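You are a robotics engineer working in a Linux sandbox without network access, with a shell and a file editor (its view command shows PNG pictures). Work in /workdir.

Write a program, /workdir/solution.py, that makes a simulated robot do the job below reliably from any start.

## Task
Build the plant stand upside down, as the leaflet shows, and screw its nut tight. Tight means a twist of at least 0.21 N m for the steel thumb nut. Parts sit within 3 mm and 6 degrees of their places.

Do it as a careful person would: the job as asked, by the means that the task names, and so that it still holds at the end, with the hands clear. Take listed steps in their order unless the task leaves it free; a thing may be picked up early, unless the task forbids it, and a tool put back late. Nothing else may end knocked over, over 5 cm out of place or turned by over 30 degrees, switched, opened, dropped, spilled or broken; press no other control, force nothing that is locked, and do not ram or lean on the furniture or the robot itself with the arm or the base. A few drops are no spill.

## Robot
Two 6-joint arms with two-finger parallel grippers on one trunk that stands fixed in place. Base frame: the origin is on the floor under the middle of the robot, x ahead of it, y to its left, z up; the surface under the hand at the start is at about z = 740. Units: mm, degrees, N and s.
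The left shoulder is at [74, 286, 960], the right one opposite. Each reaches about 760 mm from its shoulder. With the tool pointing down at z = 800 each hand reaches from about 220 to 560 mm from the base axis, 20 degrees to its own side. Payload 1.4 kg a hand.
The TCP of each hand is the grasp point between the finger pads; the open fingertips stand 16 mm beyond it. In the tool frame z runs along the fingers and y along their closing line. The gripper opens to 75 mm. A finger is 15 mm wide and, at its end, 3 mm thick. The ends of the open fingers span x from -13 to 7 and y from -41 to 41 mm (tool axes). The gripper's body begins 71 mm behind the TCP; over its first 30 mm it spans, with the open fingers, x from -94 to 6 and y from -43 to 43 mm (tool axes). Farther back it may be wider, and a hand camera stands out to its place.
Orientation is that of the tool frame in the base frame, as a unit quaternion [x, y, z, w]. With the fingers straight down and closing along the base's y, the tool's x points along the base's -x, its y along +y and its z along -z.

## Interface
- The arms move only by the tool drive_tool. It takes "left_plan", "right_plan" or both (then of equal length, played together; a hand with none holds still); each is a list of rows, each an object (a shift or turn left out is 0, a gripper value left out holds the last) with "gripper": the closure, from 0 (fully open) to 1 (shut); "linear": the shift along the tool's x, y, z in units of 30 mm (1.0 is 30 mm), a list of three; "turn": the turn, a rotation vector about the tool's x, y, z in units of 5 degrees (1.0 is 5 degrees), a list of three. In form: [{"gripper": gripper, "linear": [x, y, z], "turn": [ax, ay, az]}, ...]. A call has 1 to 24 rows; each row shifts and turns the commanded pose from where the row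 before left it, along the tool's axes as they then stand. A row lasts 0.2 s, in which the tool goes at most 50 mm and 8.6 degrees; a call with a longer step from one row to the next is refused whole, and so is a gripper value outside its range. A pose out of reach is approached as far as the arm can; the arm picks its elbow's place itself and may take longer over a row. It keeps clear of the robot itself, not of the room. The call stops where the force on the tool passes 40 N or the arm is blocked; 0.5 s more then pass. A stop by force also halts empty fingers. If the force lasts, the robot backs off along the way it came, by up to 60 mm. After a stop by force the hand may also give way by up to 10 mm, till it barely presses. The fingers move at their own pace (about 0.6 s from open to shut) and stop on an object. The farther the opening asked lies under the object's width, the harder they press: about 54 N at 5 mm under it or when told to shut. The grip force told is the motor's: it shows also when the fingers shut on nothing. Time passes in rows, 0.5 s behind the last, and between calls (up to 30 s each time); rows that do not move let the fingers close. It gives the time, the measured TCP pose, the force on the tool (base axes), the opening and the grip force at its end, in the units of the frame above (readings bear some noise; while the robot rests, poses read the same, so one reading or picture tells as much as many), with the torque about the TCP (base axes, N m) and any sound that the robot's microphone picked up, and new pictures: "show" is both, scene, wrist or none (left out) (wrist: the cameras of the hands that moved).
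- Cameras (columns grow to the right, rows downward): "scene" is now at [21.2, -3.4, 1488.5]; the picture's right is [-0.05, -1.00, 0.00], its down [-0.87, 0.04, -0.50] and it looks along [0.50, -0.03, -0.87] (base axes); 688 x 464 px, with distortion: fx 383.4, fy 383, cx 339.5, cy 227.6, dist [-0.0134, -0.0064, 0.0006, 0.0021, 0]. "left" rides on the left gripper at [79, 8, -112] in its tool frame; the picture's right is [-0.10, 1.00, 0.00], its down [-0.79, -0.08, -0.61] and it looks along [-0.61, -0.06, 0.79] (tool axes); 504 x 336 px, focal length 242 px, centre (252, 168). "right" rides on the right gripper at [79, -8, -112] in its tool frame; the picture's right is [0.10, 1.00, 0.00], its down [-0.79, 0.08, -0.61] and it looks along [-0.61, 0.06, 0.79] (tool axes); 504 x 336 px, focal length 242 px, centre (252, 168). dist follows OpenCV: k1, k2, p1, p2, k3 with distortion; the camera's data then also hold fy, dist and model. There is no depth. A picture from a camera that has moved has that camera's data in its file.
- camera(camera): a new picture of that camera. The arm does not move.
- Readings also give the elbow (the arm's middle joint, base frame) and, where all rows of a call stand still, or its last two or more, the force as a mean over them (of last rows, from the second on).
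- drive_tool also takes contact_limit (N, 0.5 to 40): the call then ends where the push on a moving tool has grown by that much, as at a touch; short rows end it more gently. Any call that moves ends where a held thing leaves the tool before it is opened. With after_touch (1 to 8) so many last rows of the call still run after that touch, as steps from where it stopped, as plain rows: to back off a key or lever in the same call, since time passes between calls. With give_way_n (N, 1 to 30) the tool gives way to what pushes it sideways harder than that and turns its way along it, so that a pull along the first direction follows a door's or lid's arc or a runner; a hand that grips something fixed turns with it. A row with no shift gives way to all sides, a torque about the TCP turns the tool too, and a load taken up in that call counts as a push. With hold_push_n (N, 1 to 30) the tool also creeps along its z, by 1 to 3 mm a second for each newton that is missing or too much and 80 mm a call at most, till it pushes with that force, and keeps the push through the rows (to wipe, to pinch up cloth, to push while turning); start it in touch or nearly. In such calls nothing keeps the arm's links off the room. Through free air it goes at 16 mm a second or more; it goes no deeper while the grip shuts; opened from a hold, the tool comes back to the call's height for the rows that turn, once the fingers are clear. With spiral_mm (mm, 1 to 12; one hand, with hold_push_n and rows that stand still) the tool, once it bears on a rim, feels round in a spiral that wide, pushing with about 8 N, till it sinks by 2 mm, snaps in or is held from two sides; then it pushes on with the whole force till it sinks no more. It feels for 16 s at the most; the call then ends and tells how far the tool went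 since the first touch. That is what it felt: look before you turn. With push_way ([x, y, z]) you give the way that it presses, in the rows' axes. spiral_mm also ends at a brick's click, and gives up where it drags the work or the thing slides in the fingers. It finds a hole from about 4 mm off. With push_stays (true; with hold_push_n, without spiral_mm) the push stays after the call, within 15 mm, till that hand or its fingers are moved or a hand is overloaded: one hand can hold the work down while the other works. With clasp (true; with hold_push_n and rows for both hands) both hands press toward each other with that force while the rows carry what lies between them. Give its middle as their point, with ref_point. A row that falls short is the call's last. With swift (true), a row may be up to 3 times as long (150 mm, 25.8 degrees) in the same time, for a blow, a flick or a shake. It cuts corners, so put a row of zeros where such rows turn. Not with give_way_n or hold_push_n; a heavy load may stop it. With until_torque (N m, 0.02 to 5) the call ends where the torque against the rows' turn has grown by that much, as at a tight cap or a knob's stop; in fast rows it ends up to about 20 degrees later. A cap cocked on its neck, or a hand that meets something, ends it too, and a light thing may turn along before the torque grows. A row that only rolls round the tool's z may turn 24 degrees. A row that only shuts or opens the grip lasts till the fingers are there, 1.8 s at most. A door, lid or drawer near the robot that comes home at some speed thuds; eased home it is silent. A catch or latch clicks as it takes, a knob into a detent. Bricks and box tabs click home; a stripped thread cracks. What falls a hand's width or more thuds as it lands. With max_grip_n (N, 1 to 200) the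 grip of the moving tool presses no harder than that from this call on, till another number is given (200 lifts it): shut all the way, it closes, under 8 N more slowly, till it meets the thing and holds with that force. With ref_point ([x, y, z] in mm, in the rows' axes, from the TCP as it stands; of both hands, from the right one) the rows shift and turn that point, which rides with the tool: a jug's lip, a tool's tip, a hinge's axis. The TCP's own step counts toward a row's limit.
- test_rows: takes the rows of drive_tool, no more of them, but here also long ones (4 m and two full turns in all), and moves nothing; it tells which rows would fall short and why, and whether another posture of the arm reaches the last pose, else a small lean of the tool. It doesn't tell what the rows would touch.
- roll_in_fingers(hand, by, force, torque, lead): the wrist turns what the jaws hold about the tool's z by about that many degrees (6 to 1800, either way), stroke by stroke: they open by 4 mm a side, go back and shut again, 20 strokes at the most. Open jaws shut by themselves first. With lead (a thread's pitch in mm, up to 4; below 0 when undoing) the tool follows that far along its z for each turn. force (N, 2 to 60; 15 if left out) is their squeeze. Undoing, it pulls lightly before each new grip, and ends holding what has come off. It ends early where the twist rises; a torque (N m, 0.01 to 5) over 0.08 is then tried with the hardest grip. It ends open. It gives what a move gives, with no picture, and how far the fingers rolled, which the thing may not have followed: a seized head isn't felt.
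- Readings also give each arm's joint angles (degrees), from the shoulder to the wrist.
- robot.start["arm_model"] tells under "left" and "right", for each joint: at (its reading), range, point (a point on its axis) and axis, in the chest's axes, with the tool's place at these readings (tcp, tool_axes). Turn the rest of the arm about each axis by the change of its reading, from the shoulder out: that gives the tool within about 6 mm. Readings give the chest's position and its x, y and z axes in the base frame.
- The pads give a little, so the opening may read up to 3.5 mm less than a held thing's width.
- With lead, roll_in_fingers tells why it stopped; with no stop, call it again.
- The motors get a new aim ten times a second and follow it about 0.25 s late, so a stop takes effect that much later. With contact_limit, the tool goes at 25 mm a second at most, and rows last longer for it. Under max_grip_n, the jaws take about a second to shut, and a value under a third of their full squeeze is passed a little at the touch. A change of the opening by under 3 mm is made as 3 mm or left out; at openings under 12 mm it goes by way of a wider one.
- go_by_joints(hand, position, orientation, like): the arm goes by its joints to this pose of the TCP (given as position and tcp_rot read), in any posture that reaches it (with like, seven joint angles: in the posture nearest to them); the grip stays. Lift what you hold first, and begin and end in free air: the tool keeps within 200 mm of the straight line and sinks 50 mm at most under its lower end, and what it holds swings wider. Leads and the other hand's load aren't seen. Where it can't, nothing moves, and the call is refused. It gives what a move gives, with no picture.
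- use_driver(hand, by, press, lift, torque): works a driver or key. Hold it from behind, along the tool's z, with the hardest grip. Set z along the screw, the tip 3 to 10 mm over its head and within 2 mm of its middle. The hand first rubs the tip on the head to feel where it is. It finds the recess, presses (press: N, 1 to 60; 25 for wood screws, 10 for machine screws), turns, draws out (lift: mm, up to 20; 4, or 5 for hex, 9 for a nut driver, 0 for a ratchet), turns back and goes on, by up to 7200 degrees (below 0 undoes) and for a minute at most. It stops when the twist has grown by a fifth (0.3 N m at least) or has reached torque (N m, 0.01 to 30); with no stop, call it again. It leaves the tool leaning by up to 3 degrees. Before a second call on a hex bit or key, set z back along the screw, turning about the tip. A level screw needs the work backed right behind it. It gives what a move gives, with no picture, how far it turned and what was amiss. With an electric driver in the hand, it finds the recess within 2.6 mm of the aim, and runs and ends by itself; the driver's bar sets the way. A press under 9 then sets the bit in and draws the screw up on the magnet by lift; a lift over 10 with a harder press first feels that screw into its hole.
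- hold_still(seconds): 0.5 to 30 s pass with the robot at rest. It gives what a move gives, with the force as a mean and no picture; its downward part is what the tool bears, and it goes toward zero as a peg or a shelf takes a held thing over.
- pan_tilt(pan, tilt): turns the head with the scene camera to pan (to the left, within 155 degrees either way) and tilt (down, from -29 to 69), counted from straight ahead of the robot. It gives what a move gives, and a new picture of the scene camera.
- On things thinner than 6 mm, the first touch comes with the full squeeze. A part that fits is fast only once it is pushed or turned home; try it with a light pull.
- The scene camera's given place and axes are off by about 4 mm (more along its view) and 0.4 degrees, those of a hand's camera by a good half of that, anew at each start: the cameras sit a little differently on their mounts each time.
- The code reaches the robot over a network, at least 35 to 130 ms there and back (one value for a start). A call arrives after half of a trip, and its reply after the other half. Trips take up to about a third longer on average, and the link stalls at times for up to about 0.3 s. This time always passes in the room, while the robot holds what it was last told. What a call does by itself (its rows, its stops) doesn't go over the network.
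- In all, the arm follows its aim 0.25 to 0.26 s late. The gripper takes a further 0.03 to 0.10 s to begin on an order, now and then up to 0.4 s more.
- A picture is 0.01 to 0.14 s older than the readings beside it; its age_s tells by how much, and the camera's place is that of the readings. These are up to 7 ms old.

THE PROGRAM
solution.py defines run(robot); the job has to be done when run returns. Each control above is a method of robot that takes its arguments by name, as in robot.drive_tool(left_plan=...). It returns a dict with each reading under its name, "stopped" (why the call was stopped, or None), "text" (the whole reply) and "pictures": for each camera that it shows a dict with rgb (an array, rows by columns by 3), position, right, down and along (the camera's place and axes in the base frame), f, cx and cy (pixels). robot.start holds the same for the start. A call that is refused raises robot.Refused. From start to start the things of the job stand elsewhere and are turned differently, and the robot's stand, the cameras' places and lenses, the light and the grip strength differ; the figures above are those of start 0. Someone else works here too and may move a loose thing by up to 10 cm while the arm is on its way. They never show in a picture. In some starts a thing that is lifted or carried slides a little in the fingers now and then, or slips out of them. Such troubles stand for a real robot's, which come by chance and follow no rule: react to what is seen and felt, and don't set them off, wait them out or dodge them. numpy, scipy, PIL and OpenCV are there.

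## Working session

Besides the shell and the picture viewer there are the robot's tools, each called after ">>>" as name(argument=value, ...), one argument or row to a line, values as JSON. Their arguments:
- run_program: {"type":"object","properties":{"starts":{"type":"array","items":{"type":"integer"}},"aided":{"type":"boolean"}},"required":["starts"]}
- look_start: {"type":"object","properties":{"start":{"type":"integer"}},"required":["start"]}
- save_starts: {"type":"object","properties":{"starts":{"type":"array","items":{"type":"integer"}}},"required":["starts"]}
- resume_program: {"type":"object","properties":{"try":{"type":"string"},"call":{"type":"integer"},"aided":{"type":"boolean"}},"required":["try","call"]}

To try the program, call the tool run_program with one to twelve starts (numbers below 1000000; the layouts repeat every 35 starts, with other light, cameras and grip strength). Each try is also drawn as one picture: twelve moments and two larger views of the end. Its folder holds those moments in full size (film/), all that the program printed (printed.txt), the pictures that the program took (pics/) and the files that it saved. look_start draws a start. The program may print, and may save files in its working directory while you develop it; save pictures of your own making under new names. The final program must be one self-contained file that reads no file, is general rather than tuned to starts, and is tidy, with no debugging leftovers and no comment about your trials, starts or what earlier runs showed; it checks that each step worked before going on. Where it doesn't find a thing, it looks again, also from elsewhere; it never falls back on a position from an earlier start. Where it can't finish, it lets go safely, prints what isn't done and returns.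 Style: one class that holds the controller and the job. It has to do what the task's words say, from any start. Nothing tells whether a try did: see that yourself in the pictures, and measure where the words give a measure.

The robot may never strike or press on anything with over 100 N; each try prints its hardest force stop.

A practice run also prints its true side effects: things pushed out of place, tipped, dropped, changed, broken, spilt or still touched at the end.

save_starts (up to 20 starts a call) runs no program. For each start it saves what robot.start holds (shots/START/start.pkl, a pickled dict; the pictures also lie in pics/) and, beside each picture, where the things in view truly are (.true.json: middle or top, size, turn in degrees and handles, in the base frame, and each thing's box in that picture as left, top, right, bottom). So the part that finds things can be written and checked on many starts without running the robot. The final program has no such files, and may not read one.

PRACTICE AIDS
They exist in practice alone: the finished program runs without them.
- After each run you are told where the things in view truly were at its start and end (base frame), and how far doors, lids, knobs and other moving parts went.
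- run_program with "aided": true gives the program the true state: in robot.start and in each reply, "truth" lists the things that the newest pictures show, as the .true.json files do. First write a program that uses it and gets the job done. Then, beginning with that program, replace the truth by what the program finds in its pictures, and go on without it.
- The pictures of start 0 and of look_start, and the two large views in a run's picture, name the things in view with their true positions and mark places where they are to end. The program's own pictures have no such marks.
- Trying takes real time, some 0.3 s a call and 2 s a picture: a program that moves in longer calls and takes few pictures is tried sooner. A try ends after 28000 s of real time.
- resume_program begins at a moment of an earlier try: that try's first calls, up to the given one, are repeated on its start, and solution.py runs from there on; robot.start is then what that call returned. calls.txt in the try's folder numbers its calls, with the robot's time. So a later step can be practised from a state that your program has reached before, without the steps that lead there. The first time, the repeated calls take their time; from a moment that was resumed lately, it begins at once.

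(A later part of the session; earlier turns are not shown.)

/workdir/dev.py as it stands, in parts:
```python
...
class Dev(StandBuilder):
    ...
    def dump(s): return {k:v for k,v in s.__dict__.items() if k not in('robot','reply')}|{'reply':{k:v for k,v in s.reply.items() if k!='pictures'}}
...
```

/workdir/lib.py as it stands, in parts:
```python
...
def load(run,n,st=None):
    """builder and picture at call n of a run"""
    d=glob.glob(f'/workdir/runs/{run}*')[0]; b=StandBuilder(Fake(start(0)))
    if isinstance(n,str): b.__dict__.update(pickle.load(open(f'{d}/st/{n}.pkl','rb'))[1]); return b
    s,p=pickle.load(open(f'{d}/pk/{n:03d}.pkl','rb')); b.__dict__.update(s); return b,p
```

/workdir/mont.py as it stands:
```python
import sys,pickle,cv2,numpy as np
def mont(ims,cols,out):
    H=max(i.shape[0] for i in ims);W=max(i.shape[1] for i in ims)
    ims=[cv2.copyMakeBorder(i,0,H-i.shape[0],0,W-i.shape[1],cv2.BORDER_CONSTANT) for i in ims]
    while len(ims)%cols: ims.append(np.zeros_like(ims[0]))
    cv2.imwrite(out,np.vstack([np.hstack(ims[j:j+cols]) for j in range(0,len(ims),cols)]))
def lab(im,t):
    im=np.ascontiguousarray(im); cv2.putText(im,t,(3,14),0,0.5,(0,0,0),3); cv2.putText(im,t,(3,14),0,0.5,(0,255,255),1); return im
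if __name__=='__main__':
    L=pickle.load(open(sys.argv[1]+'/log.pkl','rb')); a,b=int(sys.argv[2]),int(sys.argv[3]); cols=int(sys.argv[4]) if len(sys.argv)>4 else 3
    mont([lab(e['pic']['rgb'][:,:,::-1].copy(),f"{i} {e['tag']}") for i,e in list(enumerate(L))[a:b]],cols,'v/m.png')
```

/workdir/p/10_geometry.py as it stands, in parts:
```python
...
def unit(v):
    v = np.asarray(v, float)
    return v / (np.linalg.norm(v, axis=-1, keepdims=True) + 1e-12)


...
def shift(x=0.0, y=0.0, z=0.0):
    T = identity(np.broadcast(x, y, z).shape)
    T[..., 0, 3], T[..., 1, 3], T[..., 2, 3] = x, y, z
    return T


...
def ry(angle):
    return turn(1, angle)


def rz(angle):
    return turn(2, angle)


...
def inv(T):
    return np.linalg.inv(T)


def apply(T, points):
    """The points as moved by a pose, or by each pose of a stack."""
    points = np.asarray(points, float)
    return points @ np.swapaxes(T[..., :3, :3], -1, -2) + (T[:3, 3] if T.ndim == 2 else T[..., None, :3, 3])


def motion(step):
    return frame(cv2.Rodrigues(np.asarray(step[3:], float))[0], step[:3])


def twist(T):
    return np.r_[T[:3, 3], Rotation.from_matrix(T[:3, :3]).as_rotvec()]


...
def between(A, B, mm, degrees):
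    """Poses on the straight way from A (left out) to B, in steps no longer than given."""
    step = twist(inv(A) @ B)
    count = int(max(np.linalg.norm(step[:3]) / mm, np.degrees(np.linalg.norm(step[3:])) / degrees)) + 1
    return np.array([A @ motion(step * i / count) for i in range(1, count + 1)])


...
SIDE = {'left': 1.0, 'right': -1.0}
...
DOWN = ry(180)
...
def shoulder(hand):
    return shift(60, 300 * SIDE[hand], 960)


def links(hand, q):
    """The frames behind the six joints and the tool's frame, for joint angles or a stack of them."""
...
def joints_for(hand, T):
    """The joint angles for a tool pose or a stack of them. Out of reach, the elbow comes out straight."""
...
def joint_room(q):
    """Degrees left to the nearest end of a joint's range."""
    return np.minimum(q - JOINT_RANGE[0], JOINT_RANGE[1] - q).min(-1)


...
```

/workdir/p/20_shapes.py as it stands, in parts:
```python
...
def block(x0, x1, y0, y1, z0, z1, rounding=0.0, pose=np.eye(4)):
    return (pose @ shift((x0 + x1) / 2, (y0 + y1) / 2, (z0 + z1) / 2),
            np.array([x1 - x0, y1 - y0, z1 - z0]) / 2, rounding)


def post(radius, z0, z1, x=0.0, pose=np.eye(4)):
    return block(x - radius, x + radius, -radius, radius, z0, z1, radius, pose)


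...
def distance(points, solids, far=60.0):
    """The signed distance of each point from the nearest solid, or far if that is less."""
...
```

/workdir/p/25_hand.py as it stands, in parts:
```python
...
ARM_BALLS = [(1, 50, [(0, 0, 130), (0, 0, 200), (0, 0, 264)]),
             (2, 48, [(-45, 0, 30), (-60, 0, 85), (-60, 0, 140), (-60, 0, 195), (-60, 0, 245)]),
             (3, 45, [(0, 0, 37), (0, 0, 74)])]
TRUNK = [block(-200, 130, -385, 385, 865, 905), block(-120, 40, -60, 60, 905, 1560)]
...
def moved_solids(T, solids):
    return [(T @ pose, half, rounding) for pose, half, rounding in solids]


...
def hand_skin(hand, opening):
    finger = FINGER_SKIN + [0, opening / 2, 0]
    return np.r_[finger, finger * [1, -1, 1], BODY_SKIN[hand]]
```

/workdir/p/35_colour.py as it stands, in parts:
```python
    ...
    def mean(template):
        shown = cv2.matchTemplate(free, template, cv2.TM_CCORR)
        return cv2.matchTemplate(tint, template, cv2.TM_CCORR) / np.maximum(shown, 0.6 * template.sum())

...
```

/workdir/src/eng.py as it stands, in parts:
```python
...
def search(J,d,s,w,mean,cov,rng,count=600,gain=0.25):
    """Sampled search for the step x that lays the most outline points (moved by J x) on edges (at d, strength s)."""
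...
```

```bash
cd /workdir; cat p/80_job.py p/90_run.py dev.py mk.sh lg.sh lib.py ed.py
```

```text
    # ------------------------------------------------------------ finding the parts

    def loose(self):
        return [name for name in PARTS if name not in self.fitted and self.parent.get(name, 'board') == 'board']

    def survey(self):
        """Looks over the table with the scene camera, and searches for the parts that are not where expected."""
        for hand in SIDE:
            self.park(hand)
        picture = self.look('scene')
        for name in self.loose():
            if name not in self.local or name in self.missed:
                self.find(picture, name)

    def begin(self):
        """Finds the board and the parts, and learns how far the arms' readings are off."""
        picture = self.note('scene', self.reply['pictures']['scene'])
        for pan in (0, -45, 45, None):
            if self.find_board(picture):
                break
            if pan is None:
                raise RuntimeError('the board is not found')
            picture = self.note('scene', self.robot.pan_tilt(pan=pan, tilt=58)['pictures']['scene'])
        self.find(picture, 'top')
        for hand in SIDE:
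            self.park(hand)
        x, y, _ = apply(self.pose('board'), (0, 70, 0))
        reply = self.robot.pan_tilt(pan=float(np.degrees(np.arctan2(y, x))), tilt=60)
        self.covariance[self.slot['scene', 'mount'], self.slot['scene', 'mount']] += spread(1, 0.15)
        picture = self.take_in(self.note('scene', reply['pictures']['scene']), ['top'])
        for name in self.loose():
            self.find(picture, name)
        for hand in SIDE:
            self.calibrate(hand)

    def calibrate(self, hand):
        """Looks at the board from three sides, so that the filter learns an arm's errors."""
        targets = apply(self.pose('board'), [(20, 170 * SIDE[hand], 20)])
        ahead = (targets[0] - shoulder(hand)[:3, 3]) * [1, 1, 0]
        for aside, height, reach in ((0, 60, 400), (-60, 45, 350), (60, 45, 350)):
            wanted = apply(rz(aside), unit(ahead)) * np.cos(np.radians(height)) - UP * np.sin(np.radians(height))
            if self.go_and_see(hand, targets, [reach, reach + 50], [height - 10, height, height + 10],
                               lambda sights: 6 * np.linalg.norm(sights - wanted, axis=1)):
                self.look(hand)
        if self.doubt(hand) > 10:
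            raise RuntimeError(f'the {hand} camera does not make out the board')
        self.park(hand)

    def nearest_hand(self, point):
        hands = [hand for hand in SIDE if not self.held(hand)]
        return min(hands, key=lambda hand: np.linalg.norm(point - shoulder(hand)[:3, 3]))

    def search_near(self, name, point, reach):
        """Searches for a part with a hand's camera that looks at a point from this far."""
        hand = self.nearest_hand(point)
        if not self.held(OTHER[hand]):
            self.park(OTHER[hand])
        if self.opening(hand) < 60:
            self.grip(hand, FULL_OPENING)
        if not self.go_and_see(hand, point[None], [reach, reach + 40, reach + 90], [40, 50, 60, 70],
                               lambda sights: 2 * sights[:, 2] + self.rng.uniform(0, 0.3, len(sights))):
            return False
        return self.find(self.look(hand, self.riders(name)), name)

    def locate(self, name):
        """Makes sure from close by how a loose part lies. If it is not there, searches the whole table."""
        for x, y in [(None, None)] * 3 + [(0, 380), (-60, 130), (60, -100), (0, -400), (-120, 500), (130, 500)]:
            if name in self.local and name not in self.missed:
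                middle = apply(self.pose(name), MIDDLE[kind_of(name)])
                if self.search_near(name, middle, 270 if name == 'top' else 210):
                    return
                self.missed.add(name)
            if x is None:
                self.survey()
            else:
                self.search_near(name, apply(self.pose('board'), (x, y, 0)), 360)
        raise RuntimeError(f'the {name} is not found')

    # ------------------------------------------------------------ taking and letting go

    def take(self, name, hand, grasp, width):
        """Grips a part. False if it is not where it was, or the fingers do not close on it."""
        kind = kind_of(name)
        self.make_room(hand, [backed_off(self.pose(name) @ grasp, mm) for mm in (0, 45)])
        if abs(self.opening(hand) - opening_for(kind, width)) > 4:
            self.grip(hand, opening_for(kind, width))
        if not self.reach(hand, backed_off(self.pose(name) @ grasp, 45)):
            return False
        if self.parent[name] == 'board':
            self.loosen(name, (2.5, 2.5, 0), (0, 0, 2.5))
        self.look(hand)
        if name in self.missed or not self.line(hand, backed_off(self.pose(name) @ grasp, 14)):
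            return False
        self.look(hand)
        reached = self.line(hand, self.pose(name) @ grasp, mm=5)
        if reached:
            self.settle(hand, self.pose(name) @ grasp, 1.3)
        if not reached or abs(self.grip(hand, 0) - width + 1) > 3:
            self.let_go(hand, width)
            self.missed.add(name)
            return False
        tool = self.pose(hand)
        self.attach(name, hand)
        self.loosen(name, (0.6, 2, 0.6), (1.5, 0.7, 1.5), tool)
        self.constrain(hand, name, grasp, (20, 0.3, 20), (3 if kind in ROUND else 0.5, 20, 3 if kind in ROUND else 0.5))
        self.width[hand] = self.opening(hand)
        return True

    def holding(self, hand):
        """Whether the fingers are still on what they took; None if they took nothing. A lost part counts as missed."""
        name = self.held(hand)
        if name and (abs(self.opening(hand) - self.width[hand]) > 2.5 or 'left the tool' in str(self.reply['stopped'])):
            self.attach(name, 'board')
            self.missed.add(name)
        return name and bool(self.held(hand))

    def let_go(self, hand, width):
        """Takes the strain out of an arm, opens its fingers and draws them back."""
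        self.drive(hand, [self.joints[hand]], free=False)
        self.grip(hand, min(width + 14, FULL_OPENING))
        self.line(hand, backed_off(self.goal(hand), 45))

    def measure_held(self, hand, *cameras):
        """Measures a held part anew, since it may have slid in the fingers."""
        self.loosen(self.held(hand), (0.7, 0.15, 0.7), (0.3, 1.0, 0.3), self.pose(hand))
        for camera in cameras:
            self.look(camera)

    def jolt(self):
        """Allows for the stand and its loose-fitting parts having been nudged."""
        self.loosen('top', (1, 1, 0), (0, 0, 0.8))
        for name in self.fitted:
            self.loosen(name, (0.15, 0.15, 0), (0.1, 0.1, 0.5))

    def move_stand(self, target):
        """Carries the stand by its rod, low over the board."""
        way = self.stand_way(target)
        choice = None if way is None else self.choose('top', way[None, ::max(len(way) // 4, 1)])
        if not choice or not self.take('top', *choice[1:4]):
            return
        hand = choice[1]
        grasp = inv(self.local['top'])
        weight = self.load(hand)[0]
        self.follow(hand, [self.goal(hand)] * 3, free=False, push=np.array([0.7, 0.4, 0.1]) * weight)
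        self.line(hand, way[0] @ grasp)
        if self.holding(hand) and self.follow(hand, np.r_[way, way[-1:]] @ grasp):
            self.line(hand, way[-1] @ grasp)
            down = between(way[-1], shift(z=-1) @ target, 3, 4)
            self.follow(hand, np.r_[down, [down[-1]] * 3] @ grasp, free=False,
                        push=np.r_[np.zeros(len(down)), 0.3, 0.6, 0.9] * weight)
        if self.holding(hand):
            self.attach('top', 'board')
            self.put('top', 'board', level(self.local['top']), spread((3, 3, 0.3), (0.25, 0.25, 3)))
        self.let_go(hand, 20)
        self.look(hand)

    # ------------------------------------------------------------ fitting

    def offset(self, name, seat):
        """Where a part is, seen from its seat."""
        return (inv(self.pose(SEATS[kind_of(name)][0]) @ seat) @ self.pose(name))[:3, 3]

    def height(self, name, seat):
        return self.offset(name, seat)[2]

    def tool_over(self, name, seat, height, aside=(0, 0)):
        """The tool pose at which a held part is at a height over its seat."""
        return self.pose(SEATS[kind_of(name)][0]) @ seat @ shift(*aside, height) @ inv(self.local[name])

    def watch(self, name, seat, height):
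        """Brings the free hand's camera to where it sees, from the side, how a held part meets the stand."""
        hand = self.parent[name]
        spot = self.pose(SEATS[kind_of(name)][0]) @ seat @ shift(z=height)
        targets = apply(spot, WATCHED[kind_of(name)])
        own = unit((targets.mean(0) - self.eye(hand)[:3, 3]) * [1, 1, 0])
        seated = self.tool_over(name, seat, 0)
        needed = self.arm_room(hand, [self.tool_over(name, seat, height), seated, backed_off(seated, 45)])
        if self.opening(OTHER[hand]) < 70:
            self.grip(OTHER[hand], FULL_OPENING)
        if self.go_and_see(OTHER[hand], targets, [180, 210, 240, 280, 330], [5, 15, 25, 35, 45],
                           lambda sights: 3 * (sights @ own) ** 2 + 3 * np.abs(sights[:, 2] + 0.35), needed):
            return [OTHER[hand]]
        return []

    def enter(self, name, seat, gate, watchers):
        """Leads a held part past the height at which it meets its hole or pins. False if it stays on the rim.

        Each dab that ends on the rim rules out the spots around it; the next goes where the hole is likeliest.
        """
        hand = self.parent[name]
        spots = np.stack(grid(*[np.arange(-4, 4.1, 0.4)] * 2), -1)
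        apart = np.linalg.norm(spots[:, None] - spots, axis=2)
        outward = (0.5 * (name in LEGS), 0)
        odds = np.exp(-np.linalg.norm(spots - outward, axis=1) / 0.6)
        for dab in range(24):
            if dab % 3 == 0:
                self.line(hand, self.tool_over(name, seat, gate + 5, outward), mm=6)
                self.measure_held(hand, hand, *watchers)
            if not self.holding(hand):
                return False
            aside = spots[np.argmax(np.exp(-apart ** 2 / 2) @ odds)]
            heights = gate + np.array([5, 4, 2, 0, -2, -4, -4.5, -5])
            self.follow(hand, [self.tool_over(name, seat, z, aside) for z in heights], free=False,
                        push=[0, 0, 0, 0, 0, 0.5, 1, 1.5])
            if self.height(name, seat) > gate - 3:
                rim = self.offset(name, seat)
                angles = np.linspace(0, 2 * np.pi, 7)
                self.follow(hand, [self.tool_over(name, seat, rim[2] - 3, rim[:2] + 1.5 * np.array([np.cos(a), np.sin(a)]))
                                   for a in angles[:-1]] + [self.tool_over(name, seat, rim[2] - 3, rim[:2])],
                            free=False, push=2.5)
            if self.height(name, seat) < gate - 3:
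                return bool(self.holding(hand))
            odds *= 1 - 0.9 * np.exp(-(np.linalg.norm(spots - rim[:2], axis=1) / 1.3) ** 4)
            self.jolt()
        return False

    def lower(self, name, seat):
        """Slides a held part down its rod, pins or slot, with as much push as it resists with, till it stops."""
        hand = self.parent[name]
        push, step, stalls = 0.5, 8.0, 0
        for _ in range(30):
            before = self.height(name, seat)
            wanted = max(before - step, min(before, 0) - 1)
            heights = np.linspace(before, wanted, int(step / 5) + 3)[1:]
            rocking = rz(1.5 * stalls * np.sin(np.linspace(0, 2 * np.pi, len(heights))))
            self.follow(hand, [self.tool_over(name, seat @ rock, z) for rock, z in zip(rocking, heights)], free=False, push=push)
            now = self.height(name, seat)
            stalls = stalls + 1 if before - now < 0.7 else 0
            if not self.holding(hand) or stalls > (0 if now < 1.2 else 4):
                return
            push = np.clip(push + 0.3 * (now - wanted) + bool(stalls), 2 if now < 4 else 0.5, 6)
            step = np.clip(1.5 * (before - now) + 3, 3 + 4 * bool(stalls), 24)

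    def fit_part(self, name, hand):
        """Leads a held part to its seat and lets it go there."""
        kind = kind_of(name)
        parent, _, depth = SEATS[kind]
        choice = self.choose(name, self.ways_in(name), [hand])
        if not choice:
            raise RuntimeError(f'the {name} cannot be brought to its place')
        seat = self.free_seats(name)[choice[4]]
        self.make_room(hand, [self.tool_over(name, seat, z) for z in (depth + 16, depth / 2, 0)])
        if not self.reach(hand, self.tool_over(name, seat, depth + 16)):
            return
        self.jolt()
        self.measure_held(hand, hand)
        gate = GATES[kind]
        if gate < depth - 1:
            self.line(hand, self.tool_over(name, seat, depth + 6))
            self.line(hand, self.tool_over(name, seat, gate + 10), mm=8)
        watchers = self.watch(name, seat, gate)
        self.mark(f'{name}_gate')
        if not self.enter(name, seat, gate, watchers):
            raise RuntimeError(f'the {name} does not go in')
        self.lower(name, seat)
        self.attach(name, parent)
        self.fitted.append(name)
        self.let_go(hand, self.width[hand])
        self.put(name, parent, seat, spread((0.4, 0.4, 2), (0.5, 0.7, 1.5)))
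        self.jolt()
        for camera in [hand, *watchers]:
            self.look(camera)
        self.say(name, 'seated at', self.offset(name, seat))

    def add(self, name):
        """Fetches a part and fits it."""
        for _ in range(6):
            hand = self.parent.get(name)
            if hand not in SIDE:
                if hand != 'rack':
                    self.locate(name)
                choice = self.choose(name, self.ways_in(name))
                if not choice or choice[0] > EASY[kind_of(name)]:
                    target = self.choose_stand_move(name, choice[0] - 0.3 if choice else 12)
                    if target is not None:
                        self.locate('top')
                        self.move_stand(target)
                        choice = self.choose(name, self.ways_in(name))
                if not choice or not self.take(name, *choice[1:4]):
                    continue
                hand = choice[1]
                self.line(hand, shift(z=50) @ self.goal(hand), mm=8)
                if not self.holding(hand):
                    continue
                self.measure_held(hand, hand)
                self.mark(f'{name}_held')
            self.fit_part(name, hand)
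            if name in self.fitted:
                self.mark(f'{name}_done')
                return
        raise RuntimeError(f'the {name} is not fitted')

    def mark(self, tag):
        pass

    def build(self):
        if 'board' not in self.local:
            self.begin()
            self.mark('begun')
        for name in PARTS[1:-1]:
            if name not in self.fitted:
                self.add(name)


def run(robot):
    StandBuilder(robot).build()

# ======== development wrapper
import os, pickle, time, traceback, sys
sys.path.insert(0,'/workdir')
np.set_printoptions(precision=1,suppress=True,linewidth=200)
LOG=open('log.txt','w',buffering=1)
class Counted:
    def __init__(s,robot): s.r=robot; s.start=robot.start; s.n=0; s.Refused=robot.Refused; s.clock=0
    def __getattr__(s,k):
        def f(**a):
            s.n+=1; r=getattr(s.r,k)(**a); s.clock=r.get('clock',s.clock)
            t=[l for l in r.get('text','').split('\n') if l and not any(l.startswith(p) for p in('clock','left_','right_','chest','head','right joints','left joints'))]
            if k!='camera' and t: LOG.write(f'   [{s.n}] {k}: {" | ".join(t)[:330]}\n')
            return r
        return f
def tw(T): return twist(T)*[1,1,1,57.3,57.3,57.3]
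class Dev(StandBuilder):
    def say(s,*a): LOG.write(f'[{s.robot.n} {s.robot.clock:.0f}s] '+' '.join(str(x) for x in a)+'\n')
    def dump(s): return {k:v for k,v in s.__dict__.items() if k not in('robot','reply')}|{'reply':{k:v for k,v in s.reply.items() if k!='pictures'}}
    def mark(s,tag):
        os.makedirs('st',exist_ok=True); pickle.dump((s.robot.n,s.dump()),open(f'st/{tag}.pkl','wb')); s.say('MARK',tag)
        if tag==STOP: raise KeyboardInterrupt
    def note(s,camera,picture):
        p=super().note(camera,picture); os.makedirs('pk',exist_ok=True)
        pickle.dump((s.dump(),p),open(f'pk/{s.robot.n:03d}.pkl','wb')); return p
    def fit(s,picture,name,*a):
        f=super().fit(picture,name,*a)
        if f and f['length']>=12: picture.setdefault('notes',[]).append(f"{'WIDE-' if a else ''}{name}:{f['support']:.2f}/{f['length']:.0f}/{f['surprise']:.0f}")
        return f
    def shot(s,p,suffix=''):
        v=inv(s.eye(p['camera'])); im=cv2.resize((255*(p['rgb'][:,:,::-1]/255.)**.8).astype(np.uint8),None,fx=2,fy=2,interpolation=cv2.INTER_CUBIC)
        for n in s.local:
            for u,w in outline(p,MESH[kind_of(n)],v@s.pose(n),s.screen(p,[n]),4)['pixels']: cv2.circle(im,(int((u+.5)*32-8),int((w+.5)*32-8)),12,(0,0,255) if n in s.missed else (255,0,255),-1,cv2.LINE_AA,4)
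        os.makedirs('ov',exist_ok=True); cv2.imwrite(f'ov/{s.robot.n:03d}.jpg',im,[1,88])
    def take_in(s,p,leave_out=()):
        super().take_in(p,leave_out); s.shot(p); h=p['camera']
        s.say('look',h,f'doubt {s.doubt(h):.1f}' if h in SIDE else '',' '.join(p.pop('notes',[])),'MISSED '+','.join(s.missed) if s.missed else ''); return p
    def find(s,p,name):
        ok=super().find(p,name); s.shot(p)
        s.say('find',name,ok,*((s.pose(name)[:3,3],f'yaw {heading(s.pose(name)):.0f} tilt {tilt(s.pose(name)):.0f}') if ok else ()),' '.join(p.pop('notes',[]))); return ok
    def travel(s,h,T):
        ok=super().travel(h,T)
        if not ok: s.say('TRAVEL FAILED',h,T[:3,3])
        return ok
    def take(s,name,h,G,w):
        s.say('take',name,h,f'lean {180-tilt(G):.0f}',G[:3,3]); ok=super().take(name,h,G,w); s.say(' took',ok,f'gap {s.opening(h)}',tw(inv(G)@inv(s.local[name])) if ok else ''); return ok
    def move_stand(s,T):
        s.say('move stand',s.pose('top')[:3,3],f"{heading(s.pose('top')):.0f} ->",T[:3,3],f'{heading(T):.0f}'); super().move_stand(T); s.say(' stand at',s.pose('top')[:3,3],f"{heading(s.pose('top')):.0f}")
    def enter(s,name,seat,gate,*a):
        s.trace=(name,seat,gate); ok=super().enter(name,seat,gate,*a); s.say('enter',name,ok); return ok
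    def drive(s,h,path,free=True,push=0.,**k):
        s.info=dict(free=free,push=np.ravel(push)[-1],load=s.load(h),trim=s.trim[h].copy()); return super().drive(h,path,free,push,**k)
    def let_go(s,*a): s.trace=None; return super().let_go(*a)
    def send(s,h,rows,travel,**k):
        push=round(float(getattr(s,'info',{}).get('push',0)),1); aim=s.aim[h]; ok=super().send(h,rows,travel,**k); r=s.reply
        with open('sends.pkl','ab') as f: pickle.dump(dict(n=s.robot.n,hand=h,aim=aim,ok=ok,k=k,q=s.joints[h],want=s.wanted[h],way=s.way[h],F=r[h+'_ft_force'],M=r[h+'_ft_torque'],held=s.held(h),clock=r['clock'],gap=s.opening(h),info=s.__dict__.pop('info',None)),f)
        if getattr(s,'trace',None) and s.parent[s.trace[0]]==h:
            name,seat,gate=s.trace; at=inv(s.pose(SEATS[kind_of(name)][0])@seat@shift(z=gate))
            s.say('   at',tw(at@s.pose(name)),'want',tw(at@s.goal(h)@s.local[name])[:3],'push',push)
        return ok
def run(robot):
    if RESUME:
        b=Dev(Counted(type('R',(),{'start':pickle.load(open('/workdir/shots/0/start.pkl','rb')),'Refused':0})()))
        n,d=pickle.load(open(RESUME,'rb')); b.__dict__.update(d); b.robot=Counted(robot); b.robot.n=n; b.trace=None
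    else: b=Dev(Counted(robot))
    t=time.time()
    try: MAIN(b)
    except KeyboardInterrupt: pass
    except Exception: LOG.write(traceback.format_exc()); print(traceback.format_exc()[-500:])
    b.say('END',b.fitted); print('fitted',b.fitted,f'real {time.time()-t:.0f}s cpu {time.process_time():.0f}s')
def MAIN(b): b.build()
#!/bin/bash
# mk.sh [resume.pkl|-] [stop tag|-] [extra file]: development build of solution.py
cd /workdir; r=${1:--}; t=${2:--}
(cat p/[1-8]*.py; echo; [ $r = - ] && echo "RESUME=None" || echo "RESUME='/workdir/$r'"; echo "STOP='$t'"; cat dev.py $3) > solution.py
python -m pyflakes solution.py 2>/dev/null; python -c "import ast;ast.parse(open('solution.py').read())"
[ $r = - ] || python -c "import pickle;print('call',pickle.load(open('$r','rb'))[0])"
#!/bin/bash
# lg.sh RUN [pattern]: short log
f=$(ls -d /workdir/runs/$1*|head -1)/log.txt
python3 - "$f" "${2:-}" <<'P'
import sys,re
for l in open(sys.argv[1]):
    l=l.rstrip()
    if ' look ' in l:
        h,_,rest=l.partition(' look '); keep=[w for w in rest.split() if not re.match(r'(board|rack|socket):',w)]
        l=h+' look '+' '.join(keep)
        if sys.argv[2]=='q' and 'MISSED' not in l: continue
    if sys.argv[2]=='q' and '    at ' in l: continue
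    print(l[:200])
P
import os,glob,pickle,sys,time,json
exec(''.join(open(f).read() for f in sorted(glob.glob('/workdir/p/[1-8]*.py'))))
from mont import mont,lab
np.set_printoptions(precision=2,suppress=True,linewidth=170)
def draw(pic,outs,box_=None,k=2,gamma=.8):
    x0,y0,x1,y1=box_ or (0,0,*pic['rgb'].shape[1::-1])
    im=pic['rgb'][y0:y1,x0:x1,::-1].astype(np.float32)/255
    im=(np.clip(cv2.resize(im,None,fx=k,fy=k,interpolation=cv2.INTER_CUBIC),0,1)**gamma*255).astype(np.uint8).copy()
    for uv in outs:
        for u,v in uv: cv2.circle(im,(int((u-x0+.5)*k*16-8),int((v-y0+.5)*k*16-8)),10 if k<3 else 16,(255,0,255),-1,cv2.LINE_AA,4)
    return im
def start(i): return pickle.load(open(f'/workdir/shots/{i}/start.pkl','rb'))
def overlay(b,pic,box_=None,k=2,gamma=.8,text=''):
    v=inv(b.eye(pic['camera'])); im=draw(pic,[outline(pic,MESH[kind_of(n)],v@b.pose(n),b.screen(pic,[n]),3 if k>1.5 else 5)['pixels'] for n in b.local],box_,k,gamma)
    return lab(im,text)
class Fake:
    def __init__(s,st): s.start=st
def ideal(i):
    """A builder that knows layout i from the truth."""
    from g2 import true_world
    W=true_world(i); b=StandBuilder(Fake(start(i%35))); z=spread(.1,.1); b.covariance*=1e-4
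    b.put('board',None,W['board'],z)
    for n,l in HOLDERS.items(): b.put(n,'board',l,z)
    for l in LEGS: b.put(l,'rack',IN_RACK[l],z)
    for n in('top','cleat','pillar','plate','nut'):
        if n not in W: W[n]=W['board']@shift(0,350,0)
        T=W[n]
        if n=='pillar' and W.get('pillar_tilt',0)>45: T=T@shift(z=63.5)@rz(90)@ry(W['pillar_tilt'])@shift(z=-63.5); T=shift(z=(752 if apply(T,[0,0,63.5])[2]>768 else 740)-apply(T,SKIN[n])[:,2].min())@T
        b.put(n,'board',inv(W['board'])@T,z)
    return b
def describe(b,n,c):
    if c is None: return f'{n}:NONE'
    G=c[2]; return f"{n}:{c[0]:.1f}{c[1][0]},lean{180-tilt(G):.0f}"+(f',x{G[0,3]:.0f}' if n=='cleat' else '')
def load(run,n,st=None):
    """builder and picture at call n of a run"""
    d=glob.glob(f'/workdir/runs/{run}*')[0]; b=StandBuilder(Fake(start(0)))
    if isinstance(n,str): b.__dict__.update(pickle.load(open(f'{d}/st/{n}.pkl','rb'))[1]); return b
    s,p=pickle.load(open(f'{d}/pk/{n:03d}.pkl','rb')); b.__dict__.update(s); return b,p
def sub(f,a,b):
    f='/workdir/p/'+f+'.py' if '.' not in f else f
    s=open(f).read(); assert s.count(a)==1,(f,s.count(a),a); open(f,'w').write(s.replace(a,b))
def cut(f,a,b,new):
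    f='/workdir/p/'+f+'.py' if '.' not in f else f
    s=open(f).read(); assert s.count(a)==1,(f,s.count(a),a); i=s.index(a); j=s.index(b,i+1) if b else len(s); open(f,'w').write(s[:i]+new+s[j:])
```

```bash
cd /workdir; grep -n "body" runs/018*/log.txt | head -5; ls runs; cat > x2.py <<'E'
def MAIN(b):
    r=b.robot.r
    h='left'
    A=b.aim[h]
    def rows(poses):
        out=[];P=A
        for T in poses:
            s=twist(inv(P)@T); out.append({'linear':list(s[:3]/30),'turn':list(np.degrees(s[3:])/5)}); P=T
        return out
    t=time.time()
    for poses in ([shift(400,200,850)@DOWN, shift(311,193,813)@ry(-45)@DOWN, shift(280,193,813)@ry(-45)@DOWN,shift(250,193,813)@ry(-45)@DOWN,shift(400,200,850)@DOWN],
                  [shift(400,200,850)@DOWN, shift(100,200,850)@DOWN,shift(400,200,850)@DOWN,shift(900,200,850)@DOWN]):
        rep=r.test_rows(left_plan=rows(poses)); print({k:v for k,v in rep.items() if k!='pictures'},time.time()-t)
E
./mk.sh - - x2.py
```

```text
18:   [21] drive_tool: left hand out of reach, approached as far as the arm can: row 9 (row 9: the arm would meet the robot's body; short by 4.0 mm and 3.0 degrees)
20:   [22] drive_tool: left hand out of reach, approached as far as the arm can: row 1 (row 1: the arm would meet the robot's body; short by 4.0 mm and 2.0 degrees)
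26:   [25] drive_tool: left hand out of reach, approached as far as the arm can: row 4 (row 4: the arm would meet the robot's body; short by 13.0 mm and 5.0 degrees)
28:   [26] drive_tool: left hand out of reach, approached as far as the arm can: row 1 (row 1: the arm would meet the robot's body; short by 6.0 mm and 2.0 degrees)
34:   [29] drive_tool: left hand out of reach, approached as far as the arm can: row 12 (row 12: the arm would meet the robot's body; short by 2.0 mm and 6.0 degrees)
002_start1
004_start1
005_start14
006_start1
007_start1
008_start36
009_start106
009_start36
009_start71
010_start40
011_start43
012_start43
013_start43
014_start43
015_start43
016_start43
017_start43
018_start44
```

>>> run_program(
  starts=[44],
)

```text
start 44: the program ran to its end; ended at 0 s after 2 calls; force stops 0; side effects: none; picture: runs/019_start44/film.png
truly, at the start (base frame, mm): round stand top middle [530.0, 42.0, 839.0], turned -89.0 degrees; maple cleat middle [370.0, 214.0, 761.0], turned -163.0 degrees; turned pillar middle [693.0, 370.0, 764.0], turned -84.0 degrees; curved walnut leg middle [517.0, -128.0, 810.0], turned 1.0 degrees; curved walnut leg middle [517.0, -184.0, 810.0], turned 1.0 degrees; curved walnut leg middle [518.0, -240.0, 810.0], turned 1.0 degrees; curved walnut leg middle [519.0, -296.0, 810.0], turned 1.0 degrees; brass leg plate middle [618.0, 181.0, 758.0], turned -13.0 degrees; steel thumb nut middle [396.0, 284.0, 760.0], turned -103.0 degrees; plant stand board middle [490.0, 42.0, 746.0], turned -89.0 degrees; leg holder middle [493.0, -212.0, 768.0], turned -89.0 degrees; pillar holder middle [565.0, 333.0, 763.0], turned -89.0 degrees
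truly, at the end (base frame, mm): round stand top middle [530.0, 42.0, 839.0], turned -89.0 degrees; maple cleat middle [370.0, 214.0, 761.0], turned -163.0 degrees; turned pillar middle [693.0, 370.0, 764.0], turned -84.0 degrees; curved walnut leg middle [517.0, -128.0, 810.0], turned 1.0 degrees; curved walnut leg middle [517.0, -184.0, 810.0], turned 1.0 degrees; curved walnut leg middle [518.0, -240.0, 810.0], turned 1.0 degrees; curved walnut leg middle [519.0, -296.0, 810.0], turned 1.0 degrees; brass leg plate middle [618.0, 181.0, 758.0], turned -13.0 degrees; steel thumb nut middle [396.0, 284.0, 760.0], turned -103.0 degrees; plant stand board middle [490.0, 42.0, 746.0], turned -89.0 degrees; leg holder middle [493.0, -212.0, 768.0], turned -89.0 degrees; pillar holder middle [565.0, 333.0, 763.0], turned -89.0 degrees
{'stopped': None, 'text': "left hand would fall short: row 2, 3, 4, 5 (row 2: the arm would meet the robot's body; short by 11.0 mm and 5.0 degrees; another posture of the arm reaches the last pose)", 'left hand would fall short': "row 2, 3, 4, 5 (row 2: the arm would meet the robot's body; short by 11.0 mm and 5.0 degrees; another posture of the arm reaches the last pose)"} 0.1456747055053711
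{'stopped': None, 'text': "left hand would fall short: row 2, 3, 4 (row 2: the arm would meet the robot's body; short by 71.0 mm and 0.0 degrees; no clear posture reaches the last pose from here)", 'left hand would fall short': "row 2, 3, 4 (row 2: the arm would meet the robot's body; short by 71.0 mm and 0.0 degrees; no clear posture reaches the last pose from here)"} 0.3177649974822998
fitted [] real 0s cpu 1s
```

```bash
cd /workdir; cat > x2.py <<'E'
import re
def MAIN(b):
    r=b.robot.r; rng=np.random.default_rng(1); data=[]; t=time.time()
    while time.time()-t<420:
        h='left' if rng.uniform()<.6 else 'right'; s=SIDE[h]
        lean=rng.uniform(0,90)*rng.uniform(.3,1); bearing=rng.normal(0,55); roll=rng.choice([0,180,rng.uniform(-180,180)],p=[.45,.1,.45])+rng.normal(0,20)
        R=rz(bearing)@ry(-lean)@DOWN@rz(roll)
        p=np.array([rng.uniform(60,300),s*rng.uniform(-120,560),rng.uniform(755,960)])
        T=shift(*p)@R
        d=unit(np.array([1,s*rng.normal(0,.3),rng.uniform(-.1,.5)]))
        S=shift(*(p+d*rng.uniform(120,200)))@R
        poses=np.r_[S[None],[S@motion(twist(inv(S)@T)*k/22) for k in range(1,23)]]
        q=joints_for(h,poses); ok=joint_room(q)>4
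        n=len(ok) if ok.all() else int(np.argmin(ok))
        if n<8: continue
        poses=poses[:n]
        if joint_room(joints_for(h,between(b.aim[h],S,30,10))).min()<3: continue
        out=[];P=b.aim[h]
        for X in poses:
            st=twist(inv(P)@X); out.append({'linear':list(st[:3]/30),'turn':list(np.degrees(st[3:])/5)}); P=X
        try: txt=r.test_rows(**{h+'_plan':out})['text']
        except r.Refused as e: txt='REFUSED '+str(e)
        data.append((h,poses,txt))
    pickle.dump(data,open('oracle.pkl','wb')); print(len(data))
E
./mk.sh - - x2.py
```

```text
(no output)
```

>>> run_program(
  starts=[44],
)

```text
start 44: the program ran to its end; ended at 206 s after 3353 calls; force stops 0; side effects: none; picture: runs/020_start44/film.png
truly, at the start (base frame, mm): round stand top middle [530.0, 42.0, 839.0], turned -89.0 degrees; maple cleat middle [370.0, 214.0, 761.0], turned -163.0 degrees; turned pillar middle [693.0, 370.0, 764.0], turned -84.0 degrees; curved walnut leg middle [517.0, -128.0, 810.0], turned 1.0 degrees; curved walnut leg middle [517.0, -184.0, 810.0], turned 1.0 degrees; curved walnut leg middle [518.0, -240.0, 810.0], turned 1.0 degrees; curved walnut leg middle [519.0, -296.0, 810.0], turned 1.0 degrees; brass leg plate middle [618.0, 181.0, 758.0], turned -13.0 degrees; steel thumb nut middle [396.0, 284.0, 760.0], turned -103.0 degrees; plant stand board middle [490.0, 42.0, 746.0], turned -89.0 degrees; leg holder middle [493.0, -212.0, 768.0], turned -89.0 degrees; pillar holder middle [565.0, 333.0, 763.0], turned -89.0 degrees
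truly, at the end (base frame, mm): round stand top middle [530.0, 42.0, 839.0], turned -89.0 degrees; maple cleat middle [370.0, 214.0, 761.0], turned -163.0 degrees; turned pillar middle [693.0, 370.0, 764.0], turned -84.0 degrees; curved walnut leg middle [517.0, -128.0, 810.0], turned 1.0 degrees; curved walnut leg middle [517.0, -184.0, 810.0], turned 1.0 degrees; curved walnut leg middle [518.0, -240.0, 810.0], turned 1.0 degrees; curved walnut leg middle [519.0, -296.0, 810.0], turned 1.0 degrees; brass leg plate middle [618.0, 181.0, 758.0], turned -13.0 degrees; steel thumb nut middle [396.0, 284.0, 760.0], turned -103.0 degrees; plant stand board middle [490.0, 42.0, 746.0], turned -89.0 degrees; leg holder middle [493.0, -212.0, 768.0], turned -89.0 degrees; pillar holder middle [565.0, 333.0, 763.0], turned -89.0 degrees
3353
fitted [] real 420s cpu 24s
```

View /workdir/runs/019_start44/film.png

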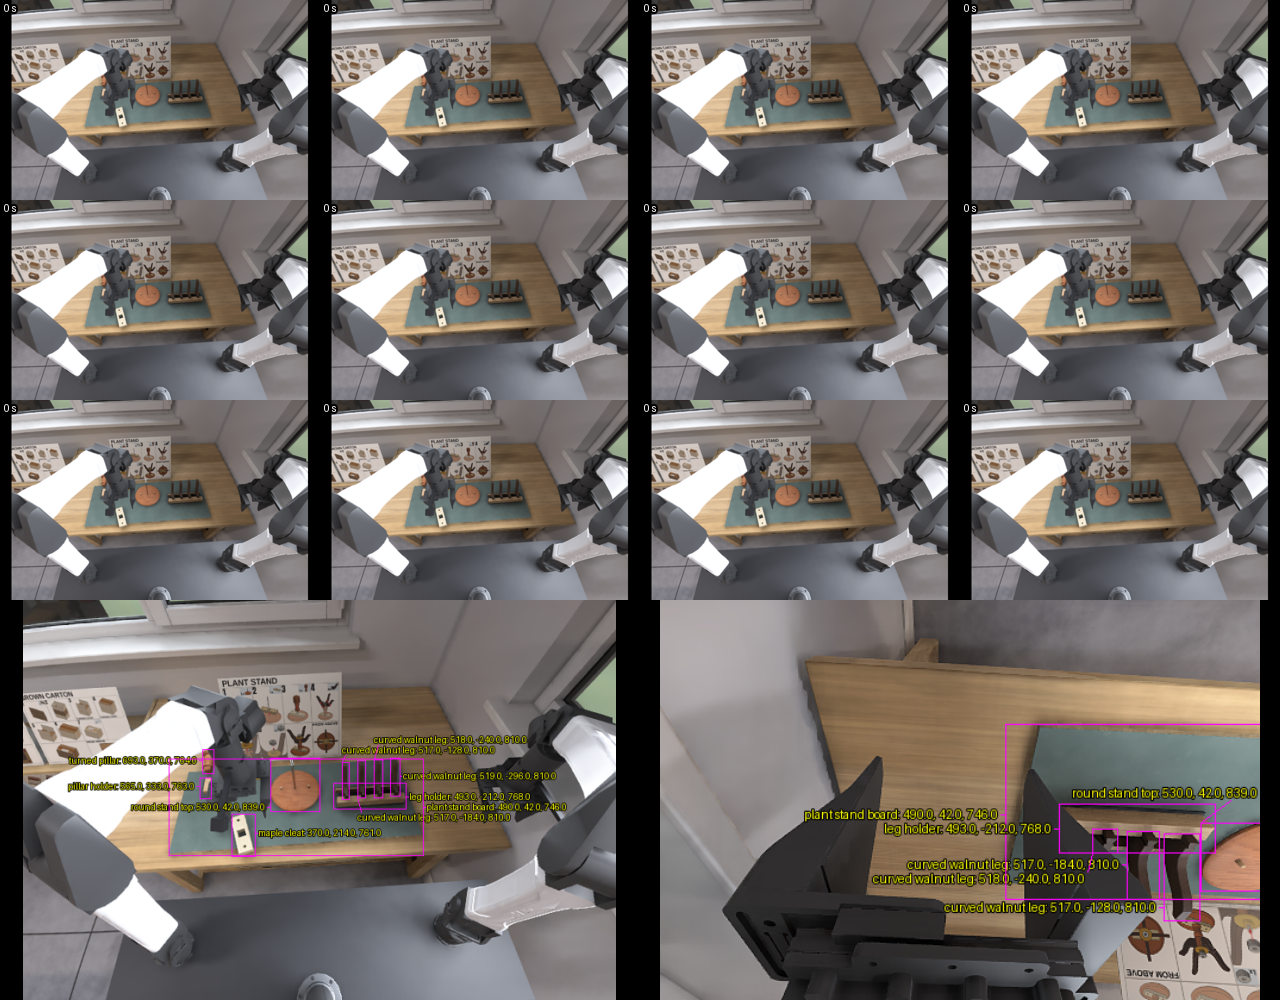

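```bash
cd /workdir; export OMP_NUM_THREADS=1 OPENBLAS_NUM_THREADS=1; cat > o1.py <<'E'
from lib import *
import re,collections
D=pickle.load(open('runs/020_start44/oracle.pkl','rb'))
c=collections.Counter(); hits=[]; free=[]
for h,P,t in D:
    m=re.search(r'\(row (\d+): ([^;]*);',t)
    c[m.group(2) if m else t[:50]]+=1
    if m and 'body' in m.group(2) and int(m.group(1))>2: k=int(m.group(1))-1; hits.append((h,P[k-1],P[k])); free+=[(h,X) for X in P[:k:3]]
    elif not m and 'REFUSED' not in t: free+=[(h,X) for X in P[::-3]]
print(c,len(hits),len(free))
pickle.dump((hits,free),open('o1.pkl','wb'))
# nearest hand point to present slab at the boundary
rows=[]
for h,A,B in hits:
    pts=apply(A,hand_skin(h,75)); d=distance(pts,TRUNK[:1],300); i=d.argmin(); q=joints_for(h,A)
    dp=distance(pts,moved_solids(shoulder(h),[post(55,-60,45)]),300)
    rows.append([d[i],dp.min(),*pts[i]*[1,SIDE[h],1],*hand_skin(h,75)[i],q[2],q[3]])
rows=np.array(rows); np.set_printoptions(precision=0)
print(np.percentile(rows[:,0],[0,1,5,25,50,75,95,99,100])); print(rows[np.argsort(rows[:,0])][::len(rows)//45])
E
python o1.py
```

```text
Counter({'every row is in reach': 1749, "the arm would meet the robot's body": 1467, 'the arm would meet the other arm': 137}) 1266 19359
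[-19. -19. -19.   2.  19.  34.  56.  70.  95.]
[[ -19.   -2.  109.  236.  885.   91.   -5. -103.  158.   20.]
 [ -19.   30.  106.  188.  886.  -12.   38.    1.  145.   63.]
 [ -19.  293.   63. -100.  885.  -29.  -46.  -11.   86.   52.]
 [ -19.  103.   92.  -38.  886.  -12.  -38.   13.  145.    1.]
 [ -18.  289.   96.  -59.  884.   94.    9. -132.   95.   38.]
 [ -16.   -5.  113.  346.  888.   91.   19. -106.  157.   23.]
 [ -11.  281.  118.  -32.  892.  -90.   65.  -67.   87.   60.]
 [  -9.    9.  120.  354.  895.  -29.   46.  -11.  144.   65.]
 [  -6.   23.  124.  205.  879.    7.   43.    2.  132.   65.]
 [  -3.   65.  125.   42.  901.  -50.  -32. -179.  135.   26.]
 [   0.  166.  124.   69.  905.  -12.    6. -200.  154.  -75.]
 [   1.  118.  131.   75.  906.  -81.  -62.  -51.  133.   41.]
 [   3.   85.  134.   70.  885.  -90.   66.  -70.  162.  -12.]
 [   5.    5.  115.  261.  910.  107.   -4. -123.  158.   21.]
 [   7.   12.  138.  308.  907.    8.  -65.  -69.  160.   41.]
 [   8.  144.  139.  116.  883.  -90.  -65.  -69.  128.   43.]
 [   9.   79.  139.   80.  909.  -90.  -65.  -69.  142.   37.]
 [  11.  103.  141.   37.  891.  104.  -24. -122.  138.   40.]
 [  12.  115.  138.  127.  914.  -50.  -55.  -33.  134.   47.]
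 [  14.  114.  140.   46.  915.    8.   50. -100.  163.  -49.]
 [  15.   93.  145.  173.  911.    8.   64.  -56.  140.   40.]
 [  16.   64.  146.  167.  908.  -59.   57.  -38.  151.   37.]
 [  18.  165.  149.  -25.  904.  -90.   65.  -69.  151.  -46.]
 [  20.   58.  150.  155.  886.    8.  -65.  -69.  139.   35.]
 [  21.  179.  149.   49.  914.    7.   57.  -38.  114.   54.]
 [  22.   39.  153.  335.  894.   -6.   66.  -70.  157.   38.]
 [  24.  274.  154.  -92.  860.  104.  -24. -122.   95.   48.]
 [  25.  184.  155.  -36.  892.  -94.  -50. -100.  140.  -15.]
 [  26.   15.  147.  295.  925.    7.  -57.  -38.  149.   59.]
 [  28.   66.  159.  350.  861.    8.   66.  -70.  157.   22.]
 [  29.   78.  157.  232.  853.   85.  -10. -140.  156.  -14.]
 [  30.    8.  110.  217.  935.   91.   -5. -103.  146.   36.]
 [  31.  204.  162.   62.  877.  -90.   65.  -69.  121.   34.]
 [  33.   87.  161.  381.  855.   82.   22. -140.  158.  -24.]
 [  34.   46.  161.  400.  880.    8.  -65.  -69.  144.   33.]
 [  35.  300.  151.  -77.  934.   88.   23. -103.   86.   48.]
 [  37.   31.  154.  230.  934.    7.   41.   16.  134.   71.]
 [  38.  234.  162.  -37.  844.  101.  -24. -124.  112.   38.]
 [  40.  243.  171.  -90.  867.    8.  -49.  -21.   85.   62.]
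 [  42.   11.  126.  239.  948.  107.   -4. -123.  149.   35.]
 [  44.  102.  169.  407.  861.  -76.   66.  -70.  148.   26.]
 [  48.   96.  173.  395.  844.  -55.   66.  -70.  153.   18.]
 [  52.   63.  167.  340.  828.   71.  -10. -137.  169.  -24.]
 [  57.    0.  138.  343.  962.   88.  -23. -101.  142.   45.]
 [  62.   -1.  193.  387.  912.    7.   57.  -38.  140.   48.]
 [  78.   -2.  122.  356.  984.   88.   23. -103.  139.   53.]]
```

```bash
cd /workdir; export OMP_NUM_THREADS=1 OPENBLAS_NUM_THREADS=1; cat > o2.py <<'E'
from lib import *
from scipy.optimize import least_squares
hits,free=pickle.load(open('o1.pkl','rb'))
def pts(h,A):
    F=np.array(links(h,joints_for(h,A))); p=apply(A,hand_skin(h,75))*[1,SIDE[h],1]
    balls=np.concatenate([apply(F[l],c) for l,_,c in ARM_BALLS[1:]])*[1,SIDE[h],1]
    return p[::2],balls
H=[pts(h,A@motion(twist(inv(A)@B)/2)) for h,A,B in hits]
P=np.array([p for p,_ in H]); Bl=np.array([b for _,b in H])
def d(x,P):
    flat=P.reshape(-1,3)
    a=distance(flat,[block(-200,x[0],-x[1],x[1],x[2],x[3])],200).reshape(len(P),-1).min(1)
    b=distance(flat,moved_solids(shoulder('left'),[post(x[4],-60,x[5])]),200).reshape(len(P),-1).min(1)
    return a,b
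for x0 in ([150,400,850,910,60,45],[160,450,750,900,50,20]):
    r=least_squares(lambda x:np.minimum(*d(x,P)),x0,loss='soft_l1',f_scale=5,diff_step=1e-3,max_nfev=25); print(r.x,r.cost)
a,b=d(r.x,P); m=np.minimum(a,b); print(np.percentile(m,[0,1,5,25,50,75,95,99,100]),(a<b).mean())
o=np.argsort(-m)[:25]
for i in o: h,A,B=hits[i]; print(h,round(a[i]),round(b[i]),A[:3,3].round(),joints_for(h,A).round(),Bl[i][-1].round())
print(); o=np.argsort(m)[:12]
for i in o: h,A,B=hits[i]; print(h,round(a[i]),round(b[i]),A[:3,3].round(),joints_for(h,A).round(),Bl[i][-1].round())
E
time python o2.py
```

```text
Traceback (most recent call last):
  File "/workdir/o2.py", line 9, in <module>
    P=np.array([p for p,_ in H]); Bl=np.array([b for _,b in H])
ValueError: setting an array element with a sequence. The requested array has an inhomogeneous shape after 1 dimensions. The detected shape was (1266,) + inhomogeneous part.

real	0m1.223s
user	0m1.052s
sys	0m0.102s
```

```bash
cd /workdir; export OMP_NUM_THREADS=1 OPENBLAS_NUM_THREADS=1; sed -i 's/return p\[::2\],balls/return p[np.linspace(0,len(p)-1,700).astype(int)],balls/' o2.py; time python o2.py
```

```text
Traceback (most recent call last):
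  File "/workdir/o2.py", line 16, in <module>
    r=least_squares(lambda x:np.minimum(*d(x,P)),x0,loss='soft_l1',f_scale=5,diff_step=1e-3,max_nfev=25); print(r.x,r.cost)
numpy._core._exceptions._UFuncOutputCastingError: Cannot cast ufunc 'multiply' output from dtype('float64') to dtype('int64') with casting rule 'same_kind'

real	0m2.306s
user	0m2.002s
sys	0m0.296s
```

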